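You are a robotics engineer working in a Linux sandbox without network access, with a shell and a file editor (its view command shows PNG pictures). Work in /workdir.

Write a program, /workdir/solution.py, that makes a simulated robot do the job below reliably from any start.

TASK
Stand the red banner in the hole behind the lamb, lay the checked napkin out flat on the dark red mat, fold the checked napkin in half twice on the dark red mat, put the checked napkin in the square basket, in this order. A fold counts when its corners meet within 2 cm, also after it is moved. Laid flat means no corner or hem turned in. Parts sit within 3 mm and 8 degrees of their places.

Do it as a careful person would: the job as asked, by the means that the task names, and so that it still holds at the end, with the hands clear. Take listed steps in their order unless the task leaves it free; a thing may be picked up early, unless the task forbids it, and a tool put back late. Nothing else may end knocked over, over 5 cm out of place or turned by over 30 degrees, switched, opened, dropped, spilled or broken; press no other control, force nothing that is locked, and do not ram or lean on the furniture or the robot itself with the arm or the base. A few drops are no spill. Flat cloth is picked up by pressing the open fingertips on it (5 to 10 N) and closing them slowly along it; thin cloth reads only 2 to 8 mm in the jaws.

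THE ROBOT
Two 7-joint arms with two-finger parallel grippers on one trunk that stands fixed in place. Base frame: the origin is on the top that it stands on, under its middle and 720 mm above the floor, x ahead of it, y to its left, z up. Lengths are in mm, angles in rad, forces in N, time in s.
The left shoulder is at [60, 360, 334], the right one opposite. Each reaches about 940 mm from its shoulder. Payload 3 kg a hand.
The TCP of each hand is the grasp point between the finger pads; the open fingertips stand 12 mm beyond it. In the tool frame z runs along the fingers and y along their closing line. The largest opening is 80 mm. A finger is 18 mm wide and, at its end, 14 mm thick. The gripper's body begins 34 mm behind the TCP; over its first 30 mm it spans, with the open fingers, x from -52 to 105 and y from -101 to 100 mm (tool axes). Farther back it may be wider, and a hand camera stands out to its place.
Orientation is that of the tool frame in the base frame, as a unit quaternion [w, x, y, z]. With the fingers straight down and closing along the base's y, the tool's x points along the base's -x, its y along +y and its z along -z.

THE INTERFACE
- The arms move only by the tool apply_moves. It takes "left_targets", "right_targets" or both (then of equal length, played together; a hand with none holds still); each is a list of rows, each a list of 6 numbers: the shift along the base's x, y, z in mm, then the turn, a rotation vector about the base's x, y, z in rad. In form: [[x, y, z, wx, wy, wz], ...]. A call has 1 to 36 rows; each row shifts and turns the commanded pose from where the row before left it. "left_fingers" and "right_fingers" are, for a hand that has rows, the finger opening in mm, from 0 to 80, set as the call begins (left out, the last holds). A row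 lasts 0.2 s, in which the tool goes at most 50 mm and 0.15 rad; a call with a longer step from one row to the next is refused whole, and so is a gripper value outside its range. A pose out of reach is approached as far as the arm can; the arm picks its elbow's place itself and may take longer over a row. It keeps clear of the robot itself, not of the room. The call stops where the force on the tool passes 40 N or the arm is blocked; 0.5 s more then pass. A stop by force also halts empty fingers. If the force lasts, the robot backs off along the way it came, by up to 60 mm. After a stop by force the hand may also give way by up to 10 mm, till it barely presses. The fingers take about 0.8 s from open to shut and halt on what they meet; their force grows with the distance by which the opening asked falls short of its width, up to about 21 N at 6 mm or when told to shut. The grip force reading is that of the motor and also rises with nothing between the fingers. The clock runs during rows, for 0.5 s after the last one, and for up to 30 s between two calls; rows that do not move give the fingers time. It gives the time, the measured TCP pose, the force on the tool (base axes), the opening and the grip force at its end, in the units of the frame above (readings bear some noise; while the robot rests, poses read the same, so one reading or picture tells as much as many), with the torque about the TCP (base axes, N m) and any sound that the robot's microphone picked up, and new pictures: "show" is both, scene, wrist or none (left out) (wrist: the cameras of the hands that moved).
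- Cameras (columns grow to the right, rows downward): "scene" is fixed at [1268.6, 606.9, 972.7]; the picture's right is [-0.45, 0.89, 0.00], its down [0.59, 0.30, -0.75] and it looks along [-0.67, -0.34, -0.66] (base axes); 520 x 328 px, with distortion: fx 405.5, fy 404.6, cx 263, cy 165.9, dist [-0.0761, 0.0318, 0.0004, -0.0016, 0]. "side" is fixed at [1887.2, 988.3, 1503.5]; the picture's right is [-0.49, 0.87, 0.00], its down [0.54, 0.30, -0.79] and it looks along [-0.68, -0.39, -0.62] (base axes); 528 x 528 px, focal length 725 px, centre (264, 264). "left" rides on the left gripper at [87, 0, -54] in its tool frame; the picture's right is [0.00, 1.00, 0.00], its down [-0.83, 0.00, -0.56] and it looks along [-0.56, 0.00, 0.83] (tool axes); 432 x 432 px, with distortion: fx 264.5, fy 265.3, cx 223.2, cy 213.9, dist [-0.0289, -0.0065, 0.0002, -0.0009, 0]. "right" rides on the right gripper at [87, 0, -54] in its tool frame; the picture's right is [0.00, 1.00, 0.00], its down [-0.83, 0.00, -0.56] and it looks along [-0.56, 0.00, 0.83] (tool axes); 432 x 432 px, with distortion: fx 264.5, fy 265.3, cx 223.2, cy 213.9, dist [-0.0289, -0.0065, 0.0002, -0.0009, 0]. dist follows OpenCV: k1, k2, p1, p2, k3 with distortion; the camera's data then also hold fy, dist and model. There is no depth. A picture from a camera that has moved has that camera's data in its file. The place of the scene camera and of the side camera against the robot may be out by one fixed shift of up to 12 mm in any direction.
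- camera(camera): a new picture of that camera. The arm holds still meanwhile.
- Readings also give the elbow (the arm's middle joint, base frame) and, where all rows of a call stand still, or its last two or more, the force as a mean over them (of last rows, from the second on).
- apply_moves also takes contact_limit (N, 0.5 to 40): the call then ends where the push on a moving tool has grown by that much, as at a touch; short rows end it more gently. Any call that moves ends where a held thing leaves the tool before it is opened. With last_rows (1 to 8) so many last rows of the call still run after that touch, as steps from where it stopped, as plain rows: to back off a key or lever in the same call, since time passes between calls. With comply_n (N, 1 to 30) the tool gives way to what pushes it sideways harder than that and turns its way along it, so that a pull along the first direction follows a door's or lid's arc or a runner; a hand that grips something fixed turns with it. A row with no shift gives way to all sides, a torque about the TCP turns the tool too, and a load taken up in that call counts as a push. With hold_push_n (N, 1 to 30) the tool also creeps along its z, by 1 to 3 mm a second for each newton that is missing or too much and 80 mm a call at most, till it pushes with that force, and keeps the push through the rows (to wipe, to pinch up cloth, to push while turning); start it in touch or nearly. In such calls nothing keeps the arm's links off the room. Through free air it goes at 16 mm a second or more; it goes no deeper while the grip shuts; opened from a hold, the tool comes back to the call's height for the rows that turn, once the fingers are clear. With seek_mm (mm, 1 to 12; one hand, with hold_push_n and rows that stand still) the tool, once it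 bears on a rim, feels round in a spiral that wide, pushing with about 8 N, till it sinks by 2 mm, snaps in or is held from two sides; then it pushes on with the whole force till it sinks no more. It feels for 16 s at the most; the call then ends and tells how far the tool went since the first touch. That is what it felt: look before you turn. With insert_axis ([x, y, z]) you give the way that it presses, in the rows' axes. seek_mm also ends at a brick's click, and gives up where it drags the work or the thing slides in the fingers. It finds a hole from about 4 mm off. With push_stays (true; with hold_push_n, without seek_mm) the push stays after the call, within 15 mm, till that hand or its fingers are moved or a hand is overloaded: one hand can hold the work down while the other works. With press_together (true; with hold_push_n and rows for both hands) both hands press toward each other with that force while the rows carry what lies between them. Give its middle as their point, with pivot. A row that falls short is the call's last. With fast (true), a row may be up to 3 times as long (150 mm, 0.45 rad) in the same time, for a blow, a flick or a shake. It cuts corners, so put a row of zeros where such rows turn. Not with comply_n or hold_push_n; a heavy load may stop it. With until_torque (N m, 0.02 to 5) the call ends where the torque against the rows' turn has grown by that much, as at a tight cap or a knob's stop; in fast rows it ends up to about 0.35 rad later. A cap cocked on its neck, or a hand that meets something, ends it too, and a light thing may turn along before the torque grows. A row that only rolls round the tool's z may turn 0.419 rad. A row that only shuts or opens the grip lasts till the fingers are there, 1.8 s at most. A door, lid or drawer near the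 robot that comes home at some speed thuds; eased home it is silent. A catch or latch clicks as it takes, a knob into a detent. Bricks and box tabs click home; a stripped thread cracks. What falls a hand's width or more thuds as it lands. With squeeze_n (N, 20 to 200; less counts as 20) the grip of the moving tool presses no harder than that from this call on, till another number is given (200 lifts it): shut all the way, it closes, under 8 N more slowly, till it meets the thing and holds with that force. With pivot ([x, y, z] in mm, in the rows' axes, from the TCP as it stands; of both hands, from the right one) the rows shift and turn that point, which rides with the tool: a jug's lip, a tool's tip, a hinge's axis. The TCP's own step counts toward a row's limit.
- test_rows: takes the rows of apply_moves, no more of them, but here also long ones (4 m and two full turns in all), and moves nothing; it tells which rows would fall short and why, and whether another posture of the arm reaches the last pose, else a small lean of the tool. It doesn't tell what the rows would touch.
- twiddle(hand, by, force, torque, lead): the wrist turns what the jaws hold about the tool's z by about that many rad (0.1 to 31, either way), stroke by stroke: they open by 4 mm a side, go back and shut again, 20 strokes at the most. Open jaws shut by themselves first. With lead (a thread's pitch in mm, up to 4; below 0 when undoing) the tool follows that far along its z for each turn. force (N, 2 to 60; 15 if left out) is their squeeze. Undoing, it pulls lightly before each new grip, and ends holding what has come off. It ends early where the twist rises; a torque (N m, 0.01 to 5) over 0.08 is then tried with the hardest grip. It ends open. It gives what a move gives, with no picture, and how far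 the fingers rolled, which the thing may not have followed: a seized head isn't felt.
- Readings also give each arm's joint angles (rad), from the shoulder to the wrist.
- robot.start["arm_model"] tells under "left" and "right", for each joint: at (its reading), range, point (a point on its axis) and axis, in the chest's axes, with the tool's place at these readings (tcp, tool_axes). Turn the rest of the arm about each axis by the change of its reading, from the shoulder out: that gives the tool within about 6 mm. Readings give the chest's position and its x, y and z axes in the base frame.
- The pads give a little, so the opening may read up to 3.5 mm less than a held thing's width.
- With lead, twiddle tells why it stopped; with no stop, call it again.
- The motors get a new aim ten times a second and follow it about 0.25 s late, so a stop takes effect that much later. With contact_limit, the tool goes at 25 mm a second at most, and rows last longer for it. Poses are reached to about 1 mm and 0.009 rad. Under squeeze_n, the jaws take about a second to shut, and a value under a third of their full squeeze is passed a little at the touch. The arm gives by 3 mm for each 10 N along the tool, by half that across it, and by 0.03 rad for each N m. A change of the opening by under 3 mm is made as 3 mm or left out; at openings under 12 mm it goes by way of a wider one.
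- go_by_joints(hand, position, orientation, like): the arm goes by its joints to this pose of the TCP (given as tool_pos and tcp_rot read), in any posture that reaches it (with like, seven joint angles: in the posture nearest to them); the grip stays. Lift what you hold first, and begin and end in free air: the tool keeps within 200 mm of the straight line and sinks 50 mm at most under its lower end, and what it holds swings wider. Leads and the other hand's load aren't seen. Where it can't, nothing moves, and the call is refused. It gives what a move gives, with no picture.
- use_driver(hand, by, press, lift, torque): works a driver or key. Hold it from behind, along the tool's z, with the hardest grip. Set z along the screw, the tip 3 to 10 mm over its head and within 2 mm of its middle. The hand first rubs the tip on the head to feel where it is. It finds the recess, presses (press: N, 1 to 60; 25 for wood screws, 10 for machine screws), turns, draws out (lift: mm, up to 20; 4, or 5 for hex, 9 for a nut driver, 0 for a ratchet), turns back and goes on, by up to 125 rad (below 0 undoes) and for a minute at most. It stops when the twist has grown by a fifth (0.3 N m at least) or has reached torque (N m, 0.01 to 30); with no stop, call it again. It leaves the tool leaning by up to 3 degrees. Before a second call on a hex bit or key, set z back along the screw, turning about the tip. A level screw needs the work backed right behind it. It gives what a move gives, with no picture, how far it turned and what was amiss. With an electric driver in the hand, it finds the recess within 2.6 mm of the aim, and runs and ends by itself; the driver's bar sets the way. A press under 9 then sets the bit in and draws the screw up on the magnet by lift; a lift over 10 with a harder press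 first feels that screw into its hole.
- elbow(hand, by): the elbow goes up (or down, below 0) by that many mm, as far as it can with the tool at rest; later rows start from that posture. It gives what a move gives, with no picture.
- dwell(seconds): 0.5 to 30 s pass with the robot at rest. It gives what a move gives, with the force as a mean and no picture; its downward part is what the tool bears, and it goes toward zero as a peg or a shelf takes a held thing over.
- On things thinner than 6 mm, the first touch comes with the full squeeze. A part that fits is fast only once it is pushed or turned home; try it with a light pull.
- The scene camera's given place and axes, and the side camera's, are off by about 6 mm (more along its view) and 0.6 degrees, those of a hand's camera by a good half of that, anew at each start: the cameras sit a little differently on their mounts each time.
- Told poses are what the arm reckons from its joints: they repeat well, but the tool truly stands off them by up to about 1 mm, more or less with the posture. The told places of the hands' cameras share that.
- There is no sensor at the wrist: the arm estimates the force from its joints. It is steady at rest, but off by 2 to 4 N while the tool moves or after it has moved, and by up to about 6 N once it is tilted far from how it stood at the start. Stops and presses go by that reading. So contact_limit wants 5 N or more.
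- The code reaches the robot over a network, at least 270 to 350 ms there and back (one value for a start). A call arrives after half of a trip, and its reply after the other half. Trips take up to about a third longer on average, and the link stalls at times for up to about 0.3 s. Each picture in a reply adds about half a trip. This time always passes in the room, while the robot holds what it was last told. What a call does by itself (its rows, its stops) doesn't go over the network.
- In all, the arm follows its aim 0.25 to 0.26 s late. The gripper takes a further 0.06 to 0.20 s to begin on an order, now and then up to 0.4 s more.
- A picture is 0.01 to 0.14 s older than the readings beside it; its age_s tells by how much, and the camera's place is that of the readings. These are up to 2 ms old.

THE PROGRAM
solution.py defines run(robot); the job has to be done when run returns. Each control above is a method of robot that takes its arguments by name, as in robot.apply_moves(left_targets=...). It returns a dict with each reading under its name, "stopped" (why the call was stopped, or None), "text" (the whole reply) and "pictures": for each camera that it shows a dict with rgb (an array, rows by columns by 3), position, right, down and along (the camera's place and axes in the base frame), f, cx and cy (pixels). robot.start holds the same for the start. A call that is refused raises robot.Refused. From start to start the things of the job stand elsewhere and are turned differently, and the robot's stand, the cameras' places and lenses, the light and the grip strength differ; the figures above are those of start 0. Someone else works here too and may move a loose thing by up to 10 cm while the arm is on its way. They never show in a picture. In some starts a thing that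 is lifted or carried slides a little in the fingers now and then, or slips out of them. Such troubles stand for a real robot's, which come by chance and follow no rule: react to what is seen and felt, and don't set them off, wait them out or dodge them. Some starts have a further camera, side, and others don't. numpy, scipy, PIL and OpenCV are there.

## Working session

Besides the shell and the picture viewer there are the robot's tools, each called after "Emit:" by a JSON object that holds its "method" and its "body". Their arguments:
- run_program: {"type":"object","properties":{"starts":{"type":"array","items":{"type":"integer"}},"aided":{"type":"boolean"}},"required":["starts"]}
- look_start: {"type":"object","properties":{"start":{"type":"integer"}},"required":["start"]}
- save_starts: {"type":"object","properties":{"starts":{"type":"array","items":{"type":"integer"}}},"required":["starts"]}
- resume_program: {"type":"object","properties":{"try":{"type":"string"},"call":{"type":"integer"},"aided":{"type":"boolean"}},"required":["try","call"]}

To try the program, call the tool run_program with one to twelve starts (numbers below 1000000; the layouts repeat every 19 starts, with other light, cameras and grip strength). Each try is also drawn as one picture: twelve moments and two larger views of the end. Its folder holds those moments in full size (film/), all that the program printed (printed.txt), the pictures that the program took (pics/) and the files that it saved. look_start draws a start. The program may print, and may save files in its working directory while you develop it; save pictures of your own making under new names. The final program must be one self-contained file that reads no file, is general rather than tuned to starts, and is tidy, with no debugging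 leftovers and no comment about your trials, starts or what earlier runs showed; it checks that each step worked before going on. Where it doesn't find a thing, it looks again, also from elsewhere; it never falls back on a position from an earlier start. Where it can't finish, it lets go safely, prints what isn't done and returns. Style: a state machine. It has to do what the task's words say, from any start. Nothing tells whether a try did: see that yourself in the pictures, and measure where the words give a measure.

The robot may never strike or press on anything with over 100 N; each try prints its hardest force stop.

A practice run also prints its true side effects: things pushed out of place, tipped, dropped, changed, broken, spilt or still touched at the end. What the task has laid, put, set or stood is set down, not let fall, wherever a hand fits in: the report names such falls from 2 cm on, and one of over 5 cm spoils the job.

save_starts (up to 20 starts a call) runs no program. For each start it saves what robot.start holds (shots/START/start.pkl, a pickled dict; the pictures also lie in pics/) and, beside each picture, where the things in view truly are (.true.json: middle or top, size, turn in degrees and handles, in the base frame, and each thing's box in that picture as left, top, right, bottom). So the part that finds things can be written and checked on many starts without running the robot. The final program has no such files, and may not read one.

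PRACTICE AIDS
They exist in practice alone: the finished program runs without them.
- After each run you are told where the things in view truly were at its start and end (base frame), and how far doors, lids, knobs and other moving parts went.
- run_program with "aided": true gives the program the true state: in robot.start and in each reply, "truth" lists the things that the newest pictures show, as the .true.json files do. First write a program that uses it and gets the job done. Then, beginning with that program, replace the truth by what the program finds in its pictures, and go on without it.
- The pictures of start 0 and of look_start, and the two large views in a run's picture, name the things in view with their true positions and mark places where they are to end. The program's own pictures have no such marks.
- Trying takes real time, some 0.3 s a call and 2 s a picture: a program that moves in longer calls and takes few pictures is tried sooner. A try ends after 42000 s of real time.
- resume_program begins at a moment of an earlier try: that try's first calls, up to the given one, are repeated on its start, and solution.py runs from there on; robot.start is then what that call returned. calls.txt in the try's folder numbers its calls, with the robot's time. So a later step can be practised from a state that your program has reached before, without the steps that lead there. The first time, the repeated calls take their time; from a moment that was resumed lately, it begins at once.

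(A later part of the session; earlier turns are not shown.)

Emit:
{"method": "run_program", "body": {"starts": [330,331,332,333,334,335,336,337,338,339,340,341], "aided": true}}

```text
start 330: the program ran to its end; ended at 507 s after 169 calls; force stops 0; side effects: napkin basket was pushed out of place; picture: runs/176_start330/film.png
truly, at the start (base frame, mm): plaster lamb middle [273.0, 198.0, 40.0], turned 173.0 degrees; easter banner middle [403.0, 216.0, 73.0], turned -95.0 degrees; checked napkin middle [599.0, 322.0, 11.0], its own corners [[504.0, 440.0, 1.0], [507.0, 224.0, 1.0], [690.0, 192.0, 1.0], [683.0, 427.0, 1.0]], 48% lying open; dark red mat top [402.0, -154.0, 4.0], turned -90.0 degrees; square basket top [361.0, 413.0, 5.0], turned -90.0 degrees; square basket middle [361.0, 413.0, 15.0], turned -90.0 degrees; white egg middle [546.0, 742.0, 71.0], turned 0.0 degrees; banner block middle [405.0, 243.0, 12.0], turned -95.0 degrees; dark red mat middle [402.0, -154.0, 2.0], turned -90.0 degrees; dye bowl middle [290.0, 750.0, 80.0], turned 0.0 degrees; boiled egg tray middle [520.0, 820.0, 50.0], turned 90.0 degrees
truly, at the end (base frame, mm): plaster lamb middle [273.0, 198.0, 40.0], turned 173.0 degrees; easter banner middle [339.0, 175.0, 71.0], turned -41.0 degrees; checked napkin middle [587.0, 17.0, 20.0], its own corners [[500.0, 30.0, 19.0], [493.0, 21.0, 13.0], [498.0, 24.0, 12.0], [501.0, 24.0, 10.0]], 23% lying open; dark red mat top [402.0, -154.0, 4.0], turned -90.0 degrees; square basket top [602.0, 25.0, 9.0], turned -134.0 degrees; square basket middle [602.0, 25.0, 19.0], turned -134.0 degrees; small t-shirt middle [369.0, -584.0, 52.0], its own corners (two of the hem, then the upper outer ends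) [[479.0, -559.0, 55.0], [476.0, -634.0, 49.0], [397.0, -651.0, 51.0], [400.0, -521.0, 52.0]], the middle of its top edge [480.0, -582.0, 51.0], 29% lying open; folded t-shirt middle [376.0, -582.0, 31.0], turned -89.0 degrees; dark red mat middle [402.0, -154.0, 2.0], turned -90.0 degrees; folded t-shirt middle [387.0, -589.0, 10.0], turned -91.0 degrees; banner block middle [403.0, 243.0, 12.0], turned -94.0 degrees
{push:0} seek plan [0.48] fetc [0.75] spre [1.00] fold [0.51/9,12] fold [0.28/20(-6,-8,0)(-9,-18,2)(-4,-16,11)] nip_ [0.27/12 g9] brin Ur L/15g5 N3/12g4 N3/11g4 N16/16g5 N3/16g6 N9/13g4 lay_ t=507 real 741

start 331: the program ran to its end; ended at 509 s after 170 calls; force stops 0; side effects: napkin basket was pushed out of place; picture: runs/176_start331/film.png
truly, at the start (base frame, mm): plaster lamb middle [288.0, 199.0, 40.0], turned 172.0 degrees; easter banner middle [464.0, 207.0, 73.0], turned -57.0 degrees; checked napkin middle [599.0, 322.0, 11.0], its own corners [[504.0, 440.0, 1.0], [507.0, 224.0, 1.0], [690.0, 192.0, 1.0], [683.0, 427.0, 1.0]], 48% lying open; dark red mat top [413.0, -155.0, 4.0], turned -89.0 degrees; square basket top [361.0, 413.0, 5.0], turned -90.0 degrees; square basket middle [361.0, 413.0, 15.0], turned -90.0 degrees; white egg middle [546.0, 742.0, 71.0], turned 0.0 degrees; dark red mat middle [413.0, -155.0, 2.0], turned -89.0 degrees; white egg middle [494.0, 794.0, 71.0], turned 0.0 degrees; banner block middle [449.0, 230.0, 12.0], turned -57.0 degrees; dye bowl middle [290.0, 750.0, 80.0], turned 0.0 degrees; boiled egg tray middle [520.0, 820.0, 50.0], turned 90.0 degrees; white egg middle [546.0, 846.0, 71.0], turned 0.0 degrees
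truly, at the end (base frame, mm): plaster lamb middle [288.0, 199.0, 40.0], turned 172.0 degrees; easter banner middle [357.0, 180.0, 71.0], turned -28.0 degrees; checked napkin middle [594.0, 31.0, 17.0], its own corners [[500.0, 39.0, 17.0], [500.0, 29.0, 12.0], [507.0, 29.0, 11.0], [506.0, 33.0, 10.0]], 23% lying open; dark red mat top [413.0, -155.0, 4.0], turned -89.0 degrees; square basket top [609.0, 29.0, 9.0], turned -134.0 degrees; square basket middle [609.0, 29.0, 19.0], turned -134.0 degrees; banner block middle [450.0, 229.0, 12.0], turned -57.0 degrees; small t-shirt middle [369.0, -584.0, 52.0], its own corners (two of the hem, then the upper outer ends) [[479.0, -559.0, 55.0], [476.0, -634.0, 49.0], [397.0, -651.0, 51.0], [400.0, -521.0, 52.0]], the middle of its top edge [480.0, -582.0, 51.0], 29% lying open; folded t-shirt middle [376.0, -582.0, 31.0], turned -89.0 degrees; dark red mat middle [413.0, -155.0, 2.0], turned -89.0 degrees; folded t-shirt middle [387.0, -589.0, 10.0], turned -91.0 degrees
{push:10} seek plan [0.48] fetc [0.75] spre [1.00] fold [0.53/6,11] fold [0.27/27(-7,-8,0)(-17,-21,0)(-11,-18,3)] nip_ [0.26/11 g7] brin Ur L/23g9 N3/16g9 N3/11g5 N16/13g6 N3/13g3 N9/14g5 lay_ t=508 real 785

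start 332: the program ran to its end; ended at 532 s after 177 calls; force stops 1, the hardest at 42 N; side effects: napkin basket was pushed out of place; picture: runs/176_start332/film.png
truly, at the start (base frame, mm): plaster lamb middle [278.0, 445.0, 40.0], turned 171.0 degrees; easter banner middle [438.0, 410.0, 73.0], turned -93.0 degrees; checked napkin middle [599.0, 522.0, 11.0], its own corners [[504.0, 640.0, 1.0], [507.0, 424.0, 1.0], [690.0, 392.0, 1.0], [683.0, 627.0, 1.0]], 48% lying open; dark red mat top [394.0, 48.0, 4.0], turned -92.0 degrees; square basket top [361.0, 613.0, 5.0], turned -90.0 degrees; dark red mat middle [394.0, 48.0, 2.0], turned -92.0 degrees; dye bowl middle [290.0, 950.0, 80.0], turned 0.0 degrees
truly, at the end (base frame, mm): plaster lamb middle [278.0, 444.0, 40.0], turned 171.0 degrees; easter banner middle [348.0, 447.0, 71.0], turned 19.0 degrees; checked napkin middle [586.0, 58.0, 16.0], its own corners [[495.0, 63.0, 14.0], [483.0, 65.0, 17.0], [482.0, 64.0, 16.0], [501.0, 59.0, 10.0]], 26% lying open; dark red mat top [394.0, 48.0, 4.0], turned -92.0 degrees; square basket top [603.0, 59.0, 9.0], turned -135.0 degrees; square basket middle [603.0, 59.0, 19.0], turned -135.0 degrees; dark red mat middle [394.0, 48.0, 2.0], turned -92.0 degrees; small t-shirt middle [369.0, -384.0, 52.0], its own corners (two of the hem, then the upper outer ends) [[479.0, -360.0, 55.0], [476.0, -435.0, 49.0], [397.0, -451.0, 51.0], [400.0, -322.0, 52.0]], the middle of its top edge [480.0, -382.0, 49.0], 29% lying open; folded t-shirt middle [376.0, -382.0, 31.0], turned -89.0 degrees; folded t-shirt middle [387.0, -389.0, 10.0], turned -91.0 degrees; banner block middle [438.0, 436.0, 12.0], turned -90.0 degrees
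{push:0} seek plan Ul [0.48] fetc [0.74] spre [1.00] fold [0.52/5,9] fold Ul [0.26/20(-7,-16,0)(-15,-12,1)(-11,-16,2)] nip_ [0.26/17 g7] brin Ul Ur L/17g8 N3/11g6 N3/11g2 N16/17g5 N3/20g4 N9/21g5 lay_ t=532 real 906

start 333: the program ran to its end; ended at 521 s after 177 calls; force stops 0; side effects: napkin basket was pushed out of place; picture: runs/176_start333/film.png
truly, at the start (base frame, mm): plaster lamb middle [241.0, 214.0, 40.0], turned 162.0 degrees; easter banner middle [447.0, 212.0, 73.0], turned -98.0 degrees; checked napkin middle [599.0, 322.0, 11.0], its own corners [[504.0, 440.0, 1.0], [507.0, 224.0, 1.0], [690.0, 192.0, 1.0], [683.0, 427.0, 1.0]], 48% lying open; dark red mat top [405.0, -152.0, 4.0], turned -91.0 degrees; square basket top [361.0, 413.0, 5.0], turned -90.0 degrees; square basket middle [361.0, 413.0, 15.0], turned -90.0 degrees; dark red mat middle [405.0, -152.0, 2.0], turned -91.0 degrees; banner block middle [451.0, 239.0, 12.0], turned -98.0 degrees
truly, at the end (base frame, mm): plaster lamb middle [241.0, 215.0, 40.0], turned 162.0 degrees; easter banner middle [303.0, 182.0, 71.0], turned -44.0 degrees; checked napkin middle [592.0, 31.0, 16.0], its own corners [[493.0, 26.0, 18.0], [501.0, 23.0, 31.0], [498.0, 20.0, 12.0], [495.0, 23.0, 15.0]], 26% lying open; dark red mat top [405.0, -152.0, 4.0], turned -91.0 degrees; square basket top [600.0, 31.0, 9.0], turned -133.0 degrees; square basket middle [600.0, 31.0, 19.0], turned -133.0 degrees; small t-shirt middle [369.0, -584.0, 52.0], its own corners (two of the hem, then the upper outer ends) [[479.0, -559.0, 55.0], [476.0, -634.0, 49.0], [397.0, -651.0, 51.0], [400.0, -521.0, 52.0]], the middle of its top edge [480.0, -582.0, 51.0], 29% lying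 open; banner block middle [450.0, 238.0, 12.0], turned -96.0 degrees; folded t-shirt middle [376.0, -582.0, 31.0], turned -89.0 degrees; dark red mat middle [405.0, -152.0, 2.0], turned -91.0 degrees; folded t-shirt middle [387.0, -589.0, 10.0], turned -91.0 degrees
{push:10} seek plan [0.48] fetc [0.74] spre [0.94] smoo [1.00] fold [0.51/11,14] fold Ur [0.28/27(-3,-11,1)(-9,-16,1)(1,-23,13)] nip_ [0.26/15 g5] brin L/22g8 N3/25g8 N3/28g7 N16/22g6 N3/24g4 N9/19g4 lay_ t=521 real 771

start 334: the program ran to its end; ended at 544 s after 180 calls; force stops 1, the hardest at 40 N; side effects: napkin basket was pushed out of place; picture: runs/176_start334/film.png
truly, at the start (base frame, mm): plaster lamb middle [214.0, 226.0, 40.0], turned 154.0 degrees; easter banner middle [355.0, 222.0, 73.0], turned -94.0 degrees; checked napkin middle [599.0, 322.0, 11.0], its own corners [[504.0, 440.0, 1.0], [507.0, 224.0, 1.0], [690.0, 192.0, 1.0], [683.0, 427.0, 1.0]], 48% lying open; dark red mat top [414.0, -150.0, 4.0], turned -90.0 degrees; square basket top [361.0, 413.0, 5.0], turned -90.0 degrees; square basket middle [361.0, 413.0, 15.0], turned -90.0 degrees; banner block middle [357.0, 249.0, 12.0], turned -94.0 degrees; dark red mat middle [414.0, -150.0, 2.0], turned -90.0 degrees; white egg middle [546.0, 742.0, 71.0], turned 0.0 degrees
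truly, at the end (base frame, mm): plaster lamb middle [214.0, 226.0, 40.0], turned 154.0 degrees; easter banner middle [275.0, 188.0, 71.0], turned -43.0 degrees; checked napkin middle [584.0, 27.0, 16.0], its own corners [[493.0, 15.0, 21.0], [486.0, 10.0, 23.0], [491.0, 11.0, 20.0], [492.0, 12.0, 19.0]], 25% lying open; dark red mat top [414.0, -150.0, 4.0], turned -90.0 degrees; square basket top [603.0, 29.0, 9.0], turned -133.0 degrees; square basket middle [603.0, 29.0, 19.0], turned -133.0 degrees; small t-shirt middle [369.0, -584.0, 52.0], its own corners (two of the hem, then the upper outer ends) [[479.0, -559.0, 55.0], [476.0, -634.0, 49.0], [397.0, -651.0, 51.0], [400.0, -521.0, 52.0]], the middle of its top edge [480.0, -582.0, 51.0], 29% lying open; dark red mat middle [414.0, -150.0, 2.0], turned -90.0 degrees; folded t-shirt middle [376.0, -582.0, 31.0], turned -89.0 degrees; folded t-shirt middle [387.0, -589.0, 10.0], turned -91.0 degrees; banner block middle [355.0, 248.0, 12.0], turned -93.0 degrees
{push:0} seek plan Ul [0.48] fetc [0.75] spre [0.99] smoo [1.00] fold [0.51/10,10] fold [0.28/25(-8,-9,0)(-13,-21,2)(-4,-20,10)] nip_ [0.27/14 g10] brin Ur L/9g7 N3/9g6 N3/16g9 N16/5g5 N3/4g4 N9/9g3 lay_ t=544 real 813

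start 335: the program ran to its end; ended at 509 s after 169 calls; force stops 0; side effects: napkin basket was pushed out of place; picture: runs/176_start335/film.png
truly, at the start (base frame, mm): plaster lamb middle [257.0, 237.0, 40.0], turned 166.0 degrees; easter banner middle [459.0, 201.0, 73.0], turned -88.0 degrees; checked napkin middle [599.0, 322.0, 11.0], its own corners [[504.0, 440.0, 1.0], [507.0, 224.0, 1.0], [690.0, 192.0, 1.0], [683.0, 427.0, 1.0]], 48% lying open; dark red mat top [417.0, -155.0, 4.0], turned -90.0 degrees; square basket top [361.0, 413.0, 5.0], turned -90.0 degrees; square basket middle [361.0, 413.0, 15.0], turned -90.0 degrees; dark red mat middle [417.0, -155.0, 2.0], turned -90.0 degrees; banner block middle [457.0, 228.0, 12.0], turned -87.0 degrees; white egg middle [546.0, 742.0, 71.0], turned 0.0 degrees; dye bowl middle [290.0, 750.0, 80.0], turned 0.0 degrees; white egg middle [494.0, 794.0, 71.0], turned 0.0 degrees; boiled egg tray middle [520.0, 820.0, 50.0], turned 90.0 degrees
truly, at the end (base frame, mm): plaster lamb middle [257.0, 238.0, 40.0], turned 166.0 degrees; easter banner middle [325.0, 214.0, 71.0], turned -30.0 degrees; checked napkin middle [593.0, 24.0, 20.0], its own corners [[503.0, 35.0, 12.0], [501.0, 28.0, 11.0], [508.0, 30.0, 12.0], [511.0, 31.0, 10.0]], 23% lying open; dark red mat top [417.0, -155.0, 4.0], turned -90.0 degrees; square basket top [606.0, 24.0, 9.0], turned -135.0 degrees; square basket middle [606.0, 24.0, 19.0], turned -135.0 degrees; banner block middle [457.0, 228.0, 12.0], turned -87.0 degrees; small t-shirt middle [369.0, -584.0, 52.0], its own corners (two of the hem, then the upper outer ends) [[479.0, -559.0, 55.0], [476.0, -634.0, 49.0], [397.0, -651.0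, 51.0], [400.0, -521.0, 52.0]], the middle of its top edge [480.0, -582.0, 51.0], 29% lying open; folded t-shirt middle [376.0, -582.0, 31.0], turned -89.0 degrees; dark red mat middle [417.0, -155.0, 2.0], turned -90.0 degrees; folded t-shirt middle [387.0, -589.0, 10.0], turned -91.0 degrees
{push:10} seek plan [0.48] fetc [0.74] spre [1.00] fold [0.53/10,10] fold [0.28/26(-8,-12,0)(-12,-21,1)(-6,-24,8)] nip_ [0.26/15 g11] brin Ur L/12g3 N3/10g0 N3/9g0 N16/12g5 N3/12g0 N9/10g1 lay_ t=508 real 765

start 336: the program ran to its end; ended at 554 s after 178 calls; force stops 1, the hardest at 40 N; side effects: none; picture: runs/176_start336/film.png
truly, at the start (base frame, mm): plaster lamb middle [285.0, 226.0, 40.0], turned -171.0 degrees; easter banner middle [445.0, 206.0, 73.0], turned -69.0 degrees; checked napkin middle [599.0, 322.0, 11.0], its own corners [[504.0, 440.0, 1.0], [507.0, 224.0, 1.0], [690.0, 192.0, 1.0], [683.0, 427.0, 1.0]], 48% lying open; dark red mat top [447.0, -157.0, 4.0], turned -90.0 degrees; square basket top [361.0, 413.0, 5.0], turned -90.0 degrees; square basket middle [361.0, 413.0, 15.0], turned -90.0 degrees; banner block middle [435.0, 232.0, 12.0], turned -69.0 degrees; white egg middle [546.0, 742.0, 71.0], turned 0.0 degrees; dark red mat middle [447.0, -157.0, 2.0], turned -90.0 degrees; white egg middle [494.0, 794.0, 71.0], turned 0.0 degrees; dye bowl middle [290.0, 750.0, 80.0], turned 0.0 degrees
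truly, at the end (base frame, mm): plaster lamb middle [286.0, 226.0, 40.0], turned -171.0 degrees; easter banner middle [354.0, 222.0, 71.0], turned -24.0 degrees; checked napkin middle [355.0, 396.0, 15.0], its own corners [[287.0, 334.0, 7.0], [295.0, 321.0, 8.0], [294.0, 331.0, 10.0], [299.0, 338.0, 6.0]], 24% lying open; dark red mat top [447.0, -157.0, 4.0], turned -90.0 degrees; square basket top [363.0, 411.0, 5.0], turned -90.0 degrees; small t-shirt middle [369.0, -584.0, 52.0], its own corners (two of the hem, then the upper outer ends) [[479.0, -559.0, 55.0], [476.0, -634.0, 49.0], [397.0, -651.0, 51.0], [400.0, -521.0, 52.0]], the middle of its top edge [480.0, -582.0, 51.0], 29% lying open; folded t-shirt middle [376.0, -582.0, 31.0], turned -89.0 degrees; banner block middle [435.0, 231.0, 12.0], turned -69.0 degrees; folded t-shirt middle [387.0, -589.0, 10.0], turned -91.0 degrees; square basket middle [363.0, 411.0, 15.0], turned -90.0 degrees; dark red mat middle [447.0, -157.0, 2.0], turned -90.0 degrees
lay_in_basket: stopped in row 1 (left hand): the force on the tool passed its limit at 40 N (the readings are from after the stop)
The job is done.
{push:0} seek plan [0.48] fetc [0.75] spre [1.00] fold [0.52/5,9] fold [0.27/19(-5,-15,0)(-11,-16,0)(-5,-16,4)] nip_ [0.26/10 g11] brin Ur L/13g7 N3/11g5 N3/11g4 N16/25g1 lay_ Ul [0.24/18 g6] [0.24/18] retu [0.24/18(4,-12,-1)(-3,-7,3)(-13,-8,1)] t=554 real 813

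start 337: the program ran to its end; ended at 504 s after 170 calls; force stops 2, the hardest at 40 N; side effects: napkin basket was pushed out of place; picture: runs/176_start337/film.png
truly, at the start (base frame, mm): plaster lamb middle [251.0, 217.0, 40.0], turned -159.0 degrees; easter banner middle [406.0, 202.0, 73.0], turned -100.0 degrees; checked napkin middle [599.0, 322.0, 11.0], its own corners [[504.0, 440.0, 1.0], [507.0, 224.0, 1.0], [690.0, 192.0, 1.0], [683.0, 427.0, 1.0]], 48% lying open; dark red mat top [420.0, -154.0, 4.0], turned -91.0 degrees; square basket top [361.0, 413.0, 5.0], turned -90.0 degrees; dark red mat middle [420.0, -154.0, 2.0], turned -91.0 degrees; square basket middle [361.0, 413.0, 15.0], turned -90.0 degrees; banner block middle [411.0, 229.0, 12.0], turned -100.0 degrees; white egg middle [546.0, 742.0, 71.0], turned 0.0 degrees; white egg middle [494.0, 794.0, 71.0], turned 0.0 degrees
truly, at the end (base frame, mm): plaster lamb middle [251.0, 217.0, 40.0], turned -159.0 degrees; easter banner middle [315.0, 217.0, 71.0], turned -37.0 degrees; checked napkin middle [586.0, 35.0, 15.0], its own corners [[493.0, 27.0, 17.0], [490.0, 21.0, 21.0], [493.0, 24.0, 21.0], [492.0, 21.0, 12.0]], 26% lying open; dark red mat top [420.0, -154.0, 4.0], turned -91.0 degrees; square basket top [604.0, 31.0, 9.0], turned -137.0 degrees; square basket middle [604.0, 31.0, 19.0], turned -137.0 degrees; small t-shirt middle [369.0, -584.0, 52.0], its own corners (two of the hem, then the upper outer ends) [[479.0, -559.0, 55.0], [476.0, -634.0, 49.0], [397.0, -651.0, 51.0], [400.0, -521.0, 52.0]], the middle of its top edge [480.0, -582.0, 51.0], 29% lying open; banner block middle [409.0, 229.0, 12.0], turned -99.0 degrees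; dark red mat middle [420.0, -154.0, 2.0], turned -91.0 degrees; folded t-shirt middle [376.0, -582.0, 31.0], turned -89.0 degrees; folded t-shirt middle [387.0, -589.0, 10.0], turned -91.0 degrees
{push:10} seek plan [0.48] fetc [0.72] spre [0.99] fold [0.53/9,12] fold Ur [0.29/27(-8,-10,0)(-13,-19,1)(-6,-23,13)] nip_ [0.27/8 g8] brin L/17g12 N3/14g10 N3/10g5 N16/10g2 N3/10g2 N9/10g1 lay_ t=504 real 764

start 338: the program ran to its end; ended at 496 s after 169 calls; force stops 0; side effects: napkin basket was pushed out of place; picture: runs/176_start338/film.png
truly, at the start (base frame, mm): plaster lamb middle [286.0, 211.0, 40.0], turned -159.0 degrees; easter banner middle [460.0, 209.0, 73.0], turned -105.0 degrees; checked napkin middle [599.0, 322.0, 11.0], its own corners [[504.0, 440.0, 1.0], [507.0, 224.0, 1.0], [690.0, 192.0, 1.0], [683.0, 427.0, 1.0]], 48% lying open; dark red mat top [432.0, -155.0, 4.0], turned -90.0 degrees; square basket top [361.0, 413.0, 5.0], turned -90.0 degrees; square basket middle [361.0, 413.0, 15.0], turned -90.0 degrees; dark red mat middle [432.0, -155.0, 2.0], turned -90.0 degrees; banner block middle [467.0, 235.0, 12.0], turned -105.0 degrees
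truly, at the end (base frame, mm): plaster lamb middle [286.0, 211.0, 40.0], turned -159.0 degrees; easter banner middle [352.0, 216.0, 71.0], turned -26.0 degrees; checked napkin middle [585.0, 30.0, 20.0], its own corners [[499.0, 38.0, 12.0], [494.0, 38.0, 14.0], [499.0, 38.0, 15.0], [499.0, 38.0, 14.0]], 24% lying open; dark red mat top [432.0, -155.0, 4.0], turned -90.0 degrees; square basket top [603.0, 30.0, 9.0], turned -134.0 degrees; square basket middle [603.0, 30.0, 19.0], turned -134.0 degrees; banner block middle [467.0, 235.0, 12.0], turned -105.0 degrees; small t-shirt middle [369.0, -584.0, 52.0], its own corners (two of the hem, then the upper outer ends) [[479.0, -559.0, 55.0], [476.0, -634.0, 49.0], [397.0, -651.0, 51.0], [400.0, -521.0, 52.0]], the middle of its top edge [480.0, -582.0, 51.0], 29% lying open; folded t-shirt middle [376.0, -582.0, 31.0], turned -89.0 degrees; dark red mat middle [432.0, -155.0, 2.0], turned -90.0 degrees
{push:0} seek plan [0.48] fetc [0.75] spre [1.00] fold [0.53/6,11] fold [0.28/23(-8,-7,0)(-16,-17,0)(-11,-16,1)] nip_ [0.28/7 g6] brin Ur L/9g6 N3/6g3 N3/6g2 N16/7g3 N3/9g3 N9/5g3 lay_ t=495 real 702

start 339: the program ran to its end; ended at 554 s after 189 calls; force stops 2, the hardest at 40 N; side effects: none; picture: runs/176_start339/film.png
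truly, at the start (base frame, mm): plaster lamb middle [229.0, 228.0, 40.0], turned -163.0 degrees; easter banner middle [341.0, 224.0, 73.0], turned -95.0 degrees; checked napkin middle [599.0, 322.0, 11.0], its own corners [[504.0, 440.0, 1.0], [507.0, 224.0, 1.0], [690.0, 192.0, 1.0], [683.0, 427.0, 1.0]], 48% lying open; dark red mat top [404.0, -149.0, 4.0], turned -91.0 degrees; square basket top [361.0, 413.0, 5.0], turned -90.0 degrees; square basket middle [361.0, 413.0, 15.0], turned -90.0 degrees; white egg middle [546.0, 742.0, 71.0], turned 0.0 degrees; white egg middle [494.0, 794.0, 71.0], turned 0.0 degrees; dark red mat middle [404.0, -149.0, 2.0], turned -91.0 degrees; dye bowl middle [290.0, 750.0, 80.0], turned 0.0 degrees; banner block middle [343.0, 251.0, 12.0], turned -95.0 degrees
truly, at the end (base frame, mm): plaster lamb middle [228.0, 228.0, 40.0], turned -163.0 degrees; easter banner middle [294.0, 228.0, 71.0], turned -29.0 degrees; checked napkin middle [358.0, 396.0, 16.0], its own corners [[301.0, 344.0, 9.0], [296.0, 328.0, 23.0], [304.0, 333.0, 19.0], [306.0, 343.0, 6.0]], 23% lying open; dark red mat top [404.0, -149.0, 4.0], turned -91.0 degrees; square basket top [360.0, 414.0, 5.0], turned -90.0 degrees; small t-shirt middle [369.0, -584.0, 52.0], its own corners (two of the hem, then the upper outer ends) [[479.0, -559.0, 55.0], [476.0, -634.0, 49.0], [397.0, -651.0, 51.0], [400.0, -521.0, 52.0]], the middle of its top edge [480.0, -582.0, 51.0], 29% lying open; folded t-shirt middle [376.0, -582.0, 31.0], turned -89.0 degrees; folded t-shirt middle [387.0, -589.0, 10.0], turned -91.0 degrees; banner block middle [343.0, 252.0, 12.0], turned -94.0 degrees; square basket middle [360.0, 414.0, 15.0], turned -90.0 degrees
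lay_in_basket: the right hand holds no cloth
lay_in_basket: stopped in row 3 (left hand): the force on the tool passed its limit at 40 N (the readings are from after the stop)
The job is done.
{push:10} seek plan Ul [0.48] fetc [0.74] spre [1.00] fold [0.53/10,16] fold [0.27/29(-9,-22,0)(-19,-22,1)(-11,-23,13)] nip_ [0.26/11 g4] brin lay_ Ul [0.23/36 g15] L/24g6 N3/24g5 lay_ [0.23/24 g5] [0.23/24] retu [0.23/25(-1,-5,-3)(-11,-3,10)(-16,5,14)] t=554 real 878

start 340: the program ran to its end; ended at 510 s after 169 calls; force stops 0; side effects: napkin basket was pushed out of place; picture: runs/176_start340/film.png
truly, at the start (base frame, mm): plaster lamb middle [267.0, 217.0, 40.0], turned -179.0 degrees; easter banner middle [392.0, 206.0, 73.0], turned -73.0 degrees; checked napkin middle [599.0, 322.0, 11.0], its own corners [[504.0, 440.0, 1.0], [507.0, 224.0, 1.0], [690.0, 192.0, 1.0], [683.0, 427.0, 1.0]], 48% lying open; dark red mat top [424.0, -152.0, 4.0], turned -92.0 degrees; square basket top [361.0, 413.0, 5.0], turned -90.0 degrees; square basket middle [361.0, 413.0, 15.0], turned -90.0 degrees; dark red mat middle [424.0, -152.0, 2.0], turned -92.0 degrees; banner block middle [383.0, 232.0, 12.0], turned -73.0 degrees; white egg middle [546.0, 742.0, 71.0], turned 0.0 degrees; white egg middle [494.0, 794.0, 71.0], turned 0.0 degrees; dye bowl middle [290.0, 750.0, 80.0], turned 0.0 degrees
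truly, at the end (base frame, mm): plaster lamb middle [267.0, 217.0, 40.0], turned -179.0 degrees; easter banner middle [336.0, 203.0, 71.0], turned -29.0 degrees; checked napkin middle [588.0, 29.0, 18.0], its own corners [[498.0, 24.0, 11.0], [491.0, 22.0, 19.0], [496.0, 19.0, 16.0], [495.0, 22.0, 15.0]], 25% lying open; dark red mat top [424.0, -152.0, 4.0], turned -92.0 degrees; square basket top [603.0, 29.0, 9.0], turned -134.0 degrees; square basket middle [603.0, 29.0, 19.0], turned -134.0 degrees; small t-shirt middle [369.0, -584.0, 52.0], its own corners (two of the hem, then the upper outer ends) [[479.0, -559.0, 55.0], [476.0, -634.0, 49.0], [397.0, -651.0, 51.0], [400.0, -521.0, 52.0]], the middle of its top edge [480.0, -582.0, 51.0], 29% lying open; dark red mat middle [424.0, -152.0, 2.0], turned -92.0 degrees; folded t-shirt middle [376.0, -582.0, 31.0], turned -89.0 degrees; folded t-shirt middle [387.0, -589.0, 10.0], turned -91.0 degrees; banner block middle [383.0, 231.0, 12.0], turned -73.0 degrees
{push:0} seek plan [0.48] fetc [0.75] spre [1.00] fold [0.52/2,9] fold [0.28/21(-6,-6,0)(-13,-16,1)(-8,-18,2)] nip_ [0.27/17 g7] brin Ur L/12g5 N3/10g6 N3/12g5 N16/7g5 N3/11g4 N9/11g4 lay_ t=509 real 753

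start 341: the program ran to its end; ended at 539 s after 181 calls; force stops 0; side effects: napkin basket was pushed out of place; picture: runs/176_start341/film.png
truly, at the start (base frame, mm): plaster lamb middle [271.0, 226.0, 40.0], turned 153.0 degrees; easter banner middle [408.0, 218.0, 73.0], turned -81.0 degrees; checked napkin middle [599.0, 322.0, 11.0], its own corners [[504.0, 440.0, 1.0], [507.0, 224.0, 1.0], [690.0, 192.0, 1.0], [683.0, 427.0, 1.0]], 48% lying open; dark red mat top [406.0, -148.0, 4.0], turned -91.0 degrees; square basket top [361.0, 413.0, 5.0], turned -90.0 degrees; square basket middle [361.0, 413.0, 15.0], turned -90.0 degrees; dye bowl middle [290.0, 750.0, 80.0], turned 0.0 degrees; white egg middle [546.0, 742.0, 71.0], turned 0.0 degrees; white egg middle [494.0, 794.0, 71.0], turned 0.0 degrees; banner block middle [404.0, 245.0, 12.0], turned -81.0 degrees; boiled egg tray middle [520.0, 820.0, 50.0], turned 90.0 degrees; dark red mat middle [406.0, -148.0, 2.0], turned -91.0 degrees; white egg middle [546.0, 846.0, 71.0], turned 0.0 degrees
truly, at the end (base frame, mm): plaster lamb middle [271.0, 226.0, 40.0], turned 153.0 degrees; easter banner middle [333.0, 191.0, 71.0], turned -31.0 degrees; checked napkin middle [602.0, 25.0, 19.0], its own corners [[516.0, 35.0, 13.0], [511.0, 18.0, 23.0], [517.0, 31.0, 15.0], [513.0, 34.0, 17.0]], 25% lying open; dark red mat top [406.0, -148.0, 4.0], turned -91.0 degrees; square basket top [615.0, 21.0, 9.0], turned -138.0 degrees; square basket middle [615.0, 21.0, 19.0], turned -138.0 degrees; small t-shirt middle [369.0, -584.0, 52.0], its own corners (two of the hem, then the upper outer ends) [[479.0, -559.0, 55.0], [476.0, -634.0, 49.0], [397.0, -651.0, 51.0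], [400.0, -521.0, 52.0]], the middle of its top edge [480.0, -582.0, 51.0], 29% lying open; folded t-shirt middle [376.0, -582.0, 31.0], turned -89.0 degrees; folded t-shirt middle [387.0, -589.0, 10.0], turned -91.0 degrees; dark red mat middle [406.0, -148.0, 2.0], turned -91.0 degrees; banner block middle [405.0, 245.0, 12.0], turned -82.0 degrees
{push:10} seek plan [0.48] fetc [0.72] spre Ul [0.99] smoo [1.00] fold [0.52/11,15] fold [0.28/29(-8,-9,0)(-16,-22,2)(-7,-23,16)] nip_ [0.27/21 g9] brin Ur L/28g19 N3/24g10 N3/17g5 N16/20g6 N3/19g6 N9/20g6 lay_ t=539 real 767
```

```bash
cd /workdir; for d in runs/176_*; do echo $d $(grep -h PARS $d/log.txt | cut -c6-) $(grep -h MARK $d/log.txt | awk '{print $2,$4,$9,$8}'); done
```

```text
runs/176_start330 {push:0} L Q14 g5.1 (-4,-6,-7)(-8,-10,-7)(-11,-5,-2) N3 Q12 g4.4 (-4,-5,-8)(-6,-7,-8)(-10,-3,-3) N3 Q11 g4.5 (-1,0,-11)(-4,-3,-10)(-8,1,-7) N16 Q16 g5.2 (-6,-8,-8)(-11,-8,-6)(-14,-6,-5) N3 Q15 g6.4 (-6,-6,-8)(-8,-6,-6)(-15,-4,-4) N9 Q12 g4.0 (-4,-5,-9)(-6,-3,-7)(-11,-1,-6)
runs/176_start331 {push:10} L Q23 g10.0 (-4,-9,-4)(-11,-16,-4)(-18,-15,-4) N3 Q16 g9.9 (-1,-7,-4)(-7,-14,-4)(-9,-9,-4) N3 Q11 g5.4 (1,-6,-5)(-1,-10,-5)(-8,-6,-5) N16 Q13 g6.6 (-1,-8,-6)(-2,-11,-6)(-8,-9,-6) N3 Q13 g3.6 (-1,-8,-7)(-1,-11,-7)(-8,-8,-7) N9 Q13 g5.9 (0,-8,-7)(-2,-12,-6)(-7,-7,-5)
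runs/176_start332 {push:0} L Q16 g8.4 (1,-9,-8)(-7,0,-7)(-7,3,1) N3 Q11 g6.7 (2,-8,-8)(-6,0,-7)(-5,-1,-5) N3 Q11 g2.3 (2,-8,-8)(-4,0,-6)(-6,-1,-4) N16 Q16 g5.0 (3,-8,-7)(-8,4,-3)(-8,1,-3) N3 Q19 g4.4 (1,-7,-5)(-4,10,1)(-5,9,4) N9 Q20 g5.5 (1,-7,-4)(-8,10,2)(-7,10,3)
runs/176_start333 {push:10} L Q22 g8.9 (-2,-4,-4)(-6,-13,-3)(-3,-11,17) N3 Q25 g8.2 (-2,-2,-3)(-6,-14,-5)(-1,-14,19) N3 Q27 g7.2 (-3,-3,-4)(-5,-12,-7)(1,-13,20) N16 Q22 g6.9 (1,-4,-2)(-1,-11,-7)(4,-11,15) N3 Q24 g4.1 (0,-4,-4)(-1,-11,-8)(3,-10,16) N9 Q19 g4.8 (-1,-4,-3)(-1,-8,-6)(4,-8,13)
runs/176_start334 {push:0} L Q9 g7.6 (-2,-2,-2)(-2,-8,-4)(-5,-4,3) N3 Q8 g6.1 (-1,-1,0)(-1,-4,-1)(-6,-1,6) N3 Q15 g9.0 (0,0,2)(-1,-2,0)(-6,-2,14) N16 Q5 g5.0 (1,0,2)(1,-1,2)(-4,-1,4) N3 Q4 g4.3 (0,0,1)(0,-1,1)(-4,-1,2) N9 Q8 g3.3 (-3,-1,-2)(-4,-1,-1)(-8,1,2)
runs/176_start335 {push:10} L Q12 g3.7 (0,-8,-5)(-2,-11,-3)(-6,-9,-5) N3 Q9 g-0.3 (1,-8,-5)(1,-9,-3)(-3,-7,-5) N3 Q9 g-0.0 (3,-7,-5)(2,-8,-3)(-2,-6,-5) N16 Q12 g5.2 (2,-11,-2)(-3,-10,2)(-9,-6,0) N3 Q12 g0.2 (4,-8,-2)(1,-5,2)(-8,-4,1) N9 Q10 g1.2 (3,-8,-2)(0,-7,0)(-6,-4,-1)
runs/176_start336 {push:0} L Q12 g7.6 (-1,-11,-4)(-3,-8,-4)(-7,-10,-3) N3 Q10 g5.2 (2,-9,-4)(0,-7,-3)(-6,-8,-4) N3 Q10 g5.0 (2,-9,-3)(-1,-6,-3)(-8,-6,-4) N16 Q24 g1.2 (5,-11,-2)(1,-6,0)(1,4,18)
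runs/176_start337 {push:10} L Q16 g12.5 (-9,-9,-6)(-9,-11,-5)(-13,-10,-5) N3 Q14 g11.0 (-6,-8,1)(-6,-11,3)(-10,-10,2) N3 Q10 g5.5 (-3,-6,2)(-3,-7,4)(-7,-7,3) N16 Q10 g2.8 (-6,-7,-4)(-4,-6,1)(-8,-6,2) N3 Q9 g2.1 (-4,-6,-3)(-3,-4,5)(-7,-6,4) N9 Q9 g1.6 (-5,-4,-5)(-2,-2,4)(-6,-2,4)
runs/176_start338 {push:0} L Q8 g6.0 (-2,-2,1)(-4,-4,3)(-8,-4,1) N3 Q6 g3.2 (-3,-3,1)(-3,-4,2)(-6,-3,0) N3 Q5 g2.5 (-4,-2,1)(-4,-4,3)(-6,-1,1) N16 Q7 g3.6 (-3,-4,1)(-4,-4,3)(-7,0,2) N3 Q9 g3.1 (-1,-6,-3)(-3,-6,0)(-8,-1,1) N9 Q5 g3.9 (0,0,2)(0,0,3)(-4,4,2)
runs/176_start339 {push:10} L Q24 g6.1 (2,-6,-3)(-12,-6,9)(-15,1,13) N3 Q24 g5.9 (0,-4,-2)(-10,-3,11)(-14,6,15)
runs/176_start340 {push:0} L Q12 g5.6 (-5,-4,0)(-4,-6,5)(-6,0,11) N3 Q10 g6.6 (-6,-1,0)(-1,-3,5)(-1,3,8) N3 Q12 g5.8 (-4,0,1)(-1,-3,4)(-3,4,11) N16 Q6 g5.7 (-5,-1,0)(-3,-3,1)(-4,3,4) N3 Q10 g4.5 (-5,-1,4)(-4,-4,5)(-5,4,9) N9 Q10 g4.4 (-4,1,4)(-5,-2,5)(-6,4,8)
runs/176_start341 {push:10} L Q27 g19.1 (-1,2,2)(-4,-8,3)(-13,-14,20) N3 Q23 g10.6 (-2,2,6)(-8,-9,7)(-12,-9,18) N3 Q16 g5.8 (-3,1,3)(-4,-7,1)(-10,-6,12) N16 Q19 g6.3 (-3,0,4)(-3,-6,2)(-15,-8,10) N3 Q19 g6.4 (-4,1,3)(-4,-5,2)(-15,-6,10) N9 Q20 g6.7 (-3,1,4)(-2,-4,2)(-16,-8,10)
```

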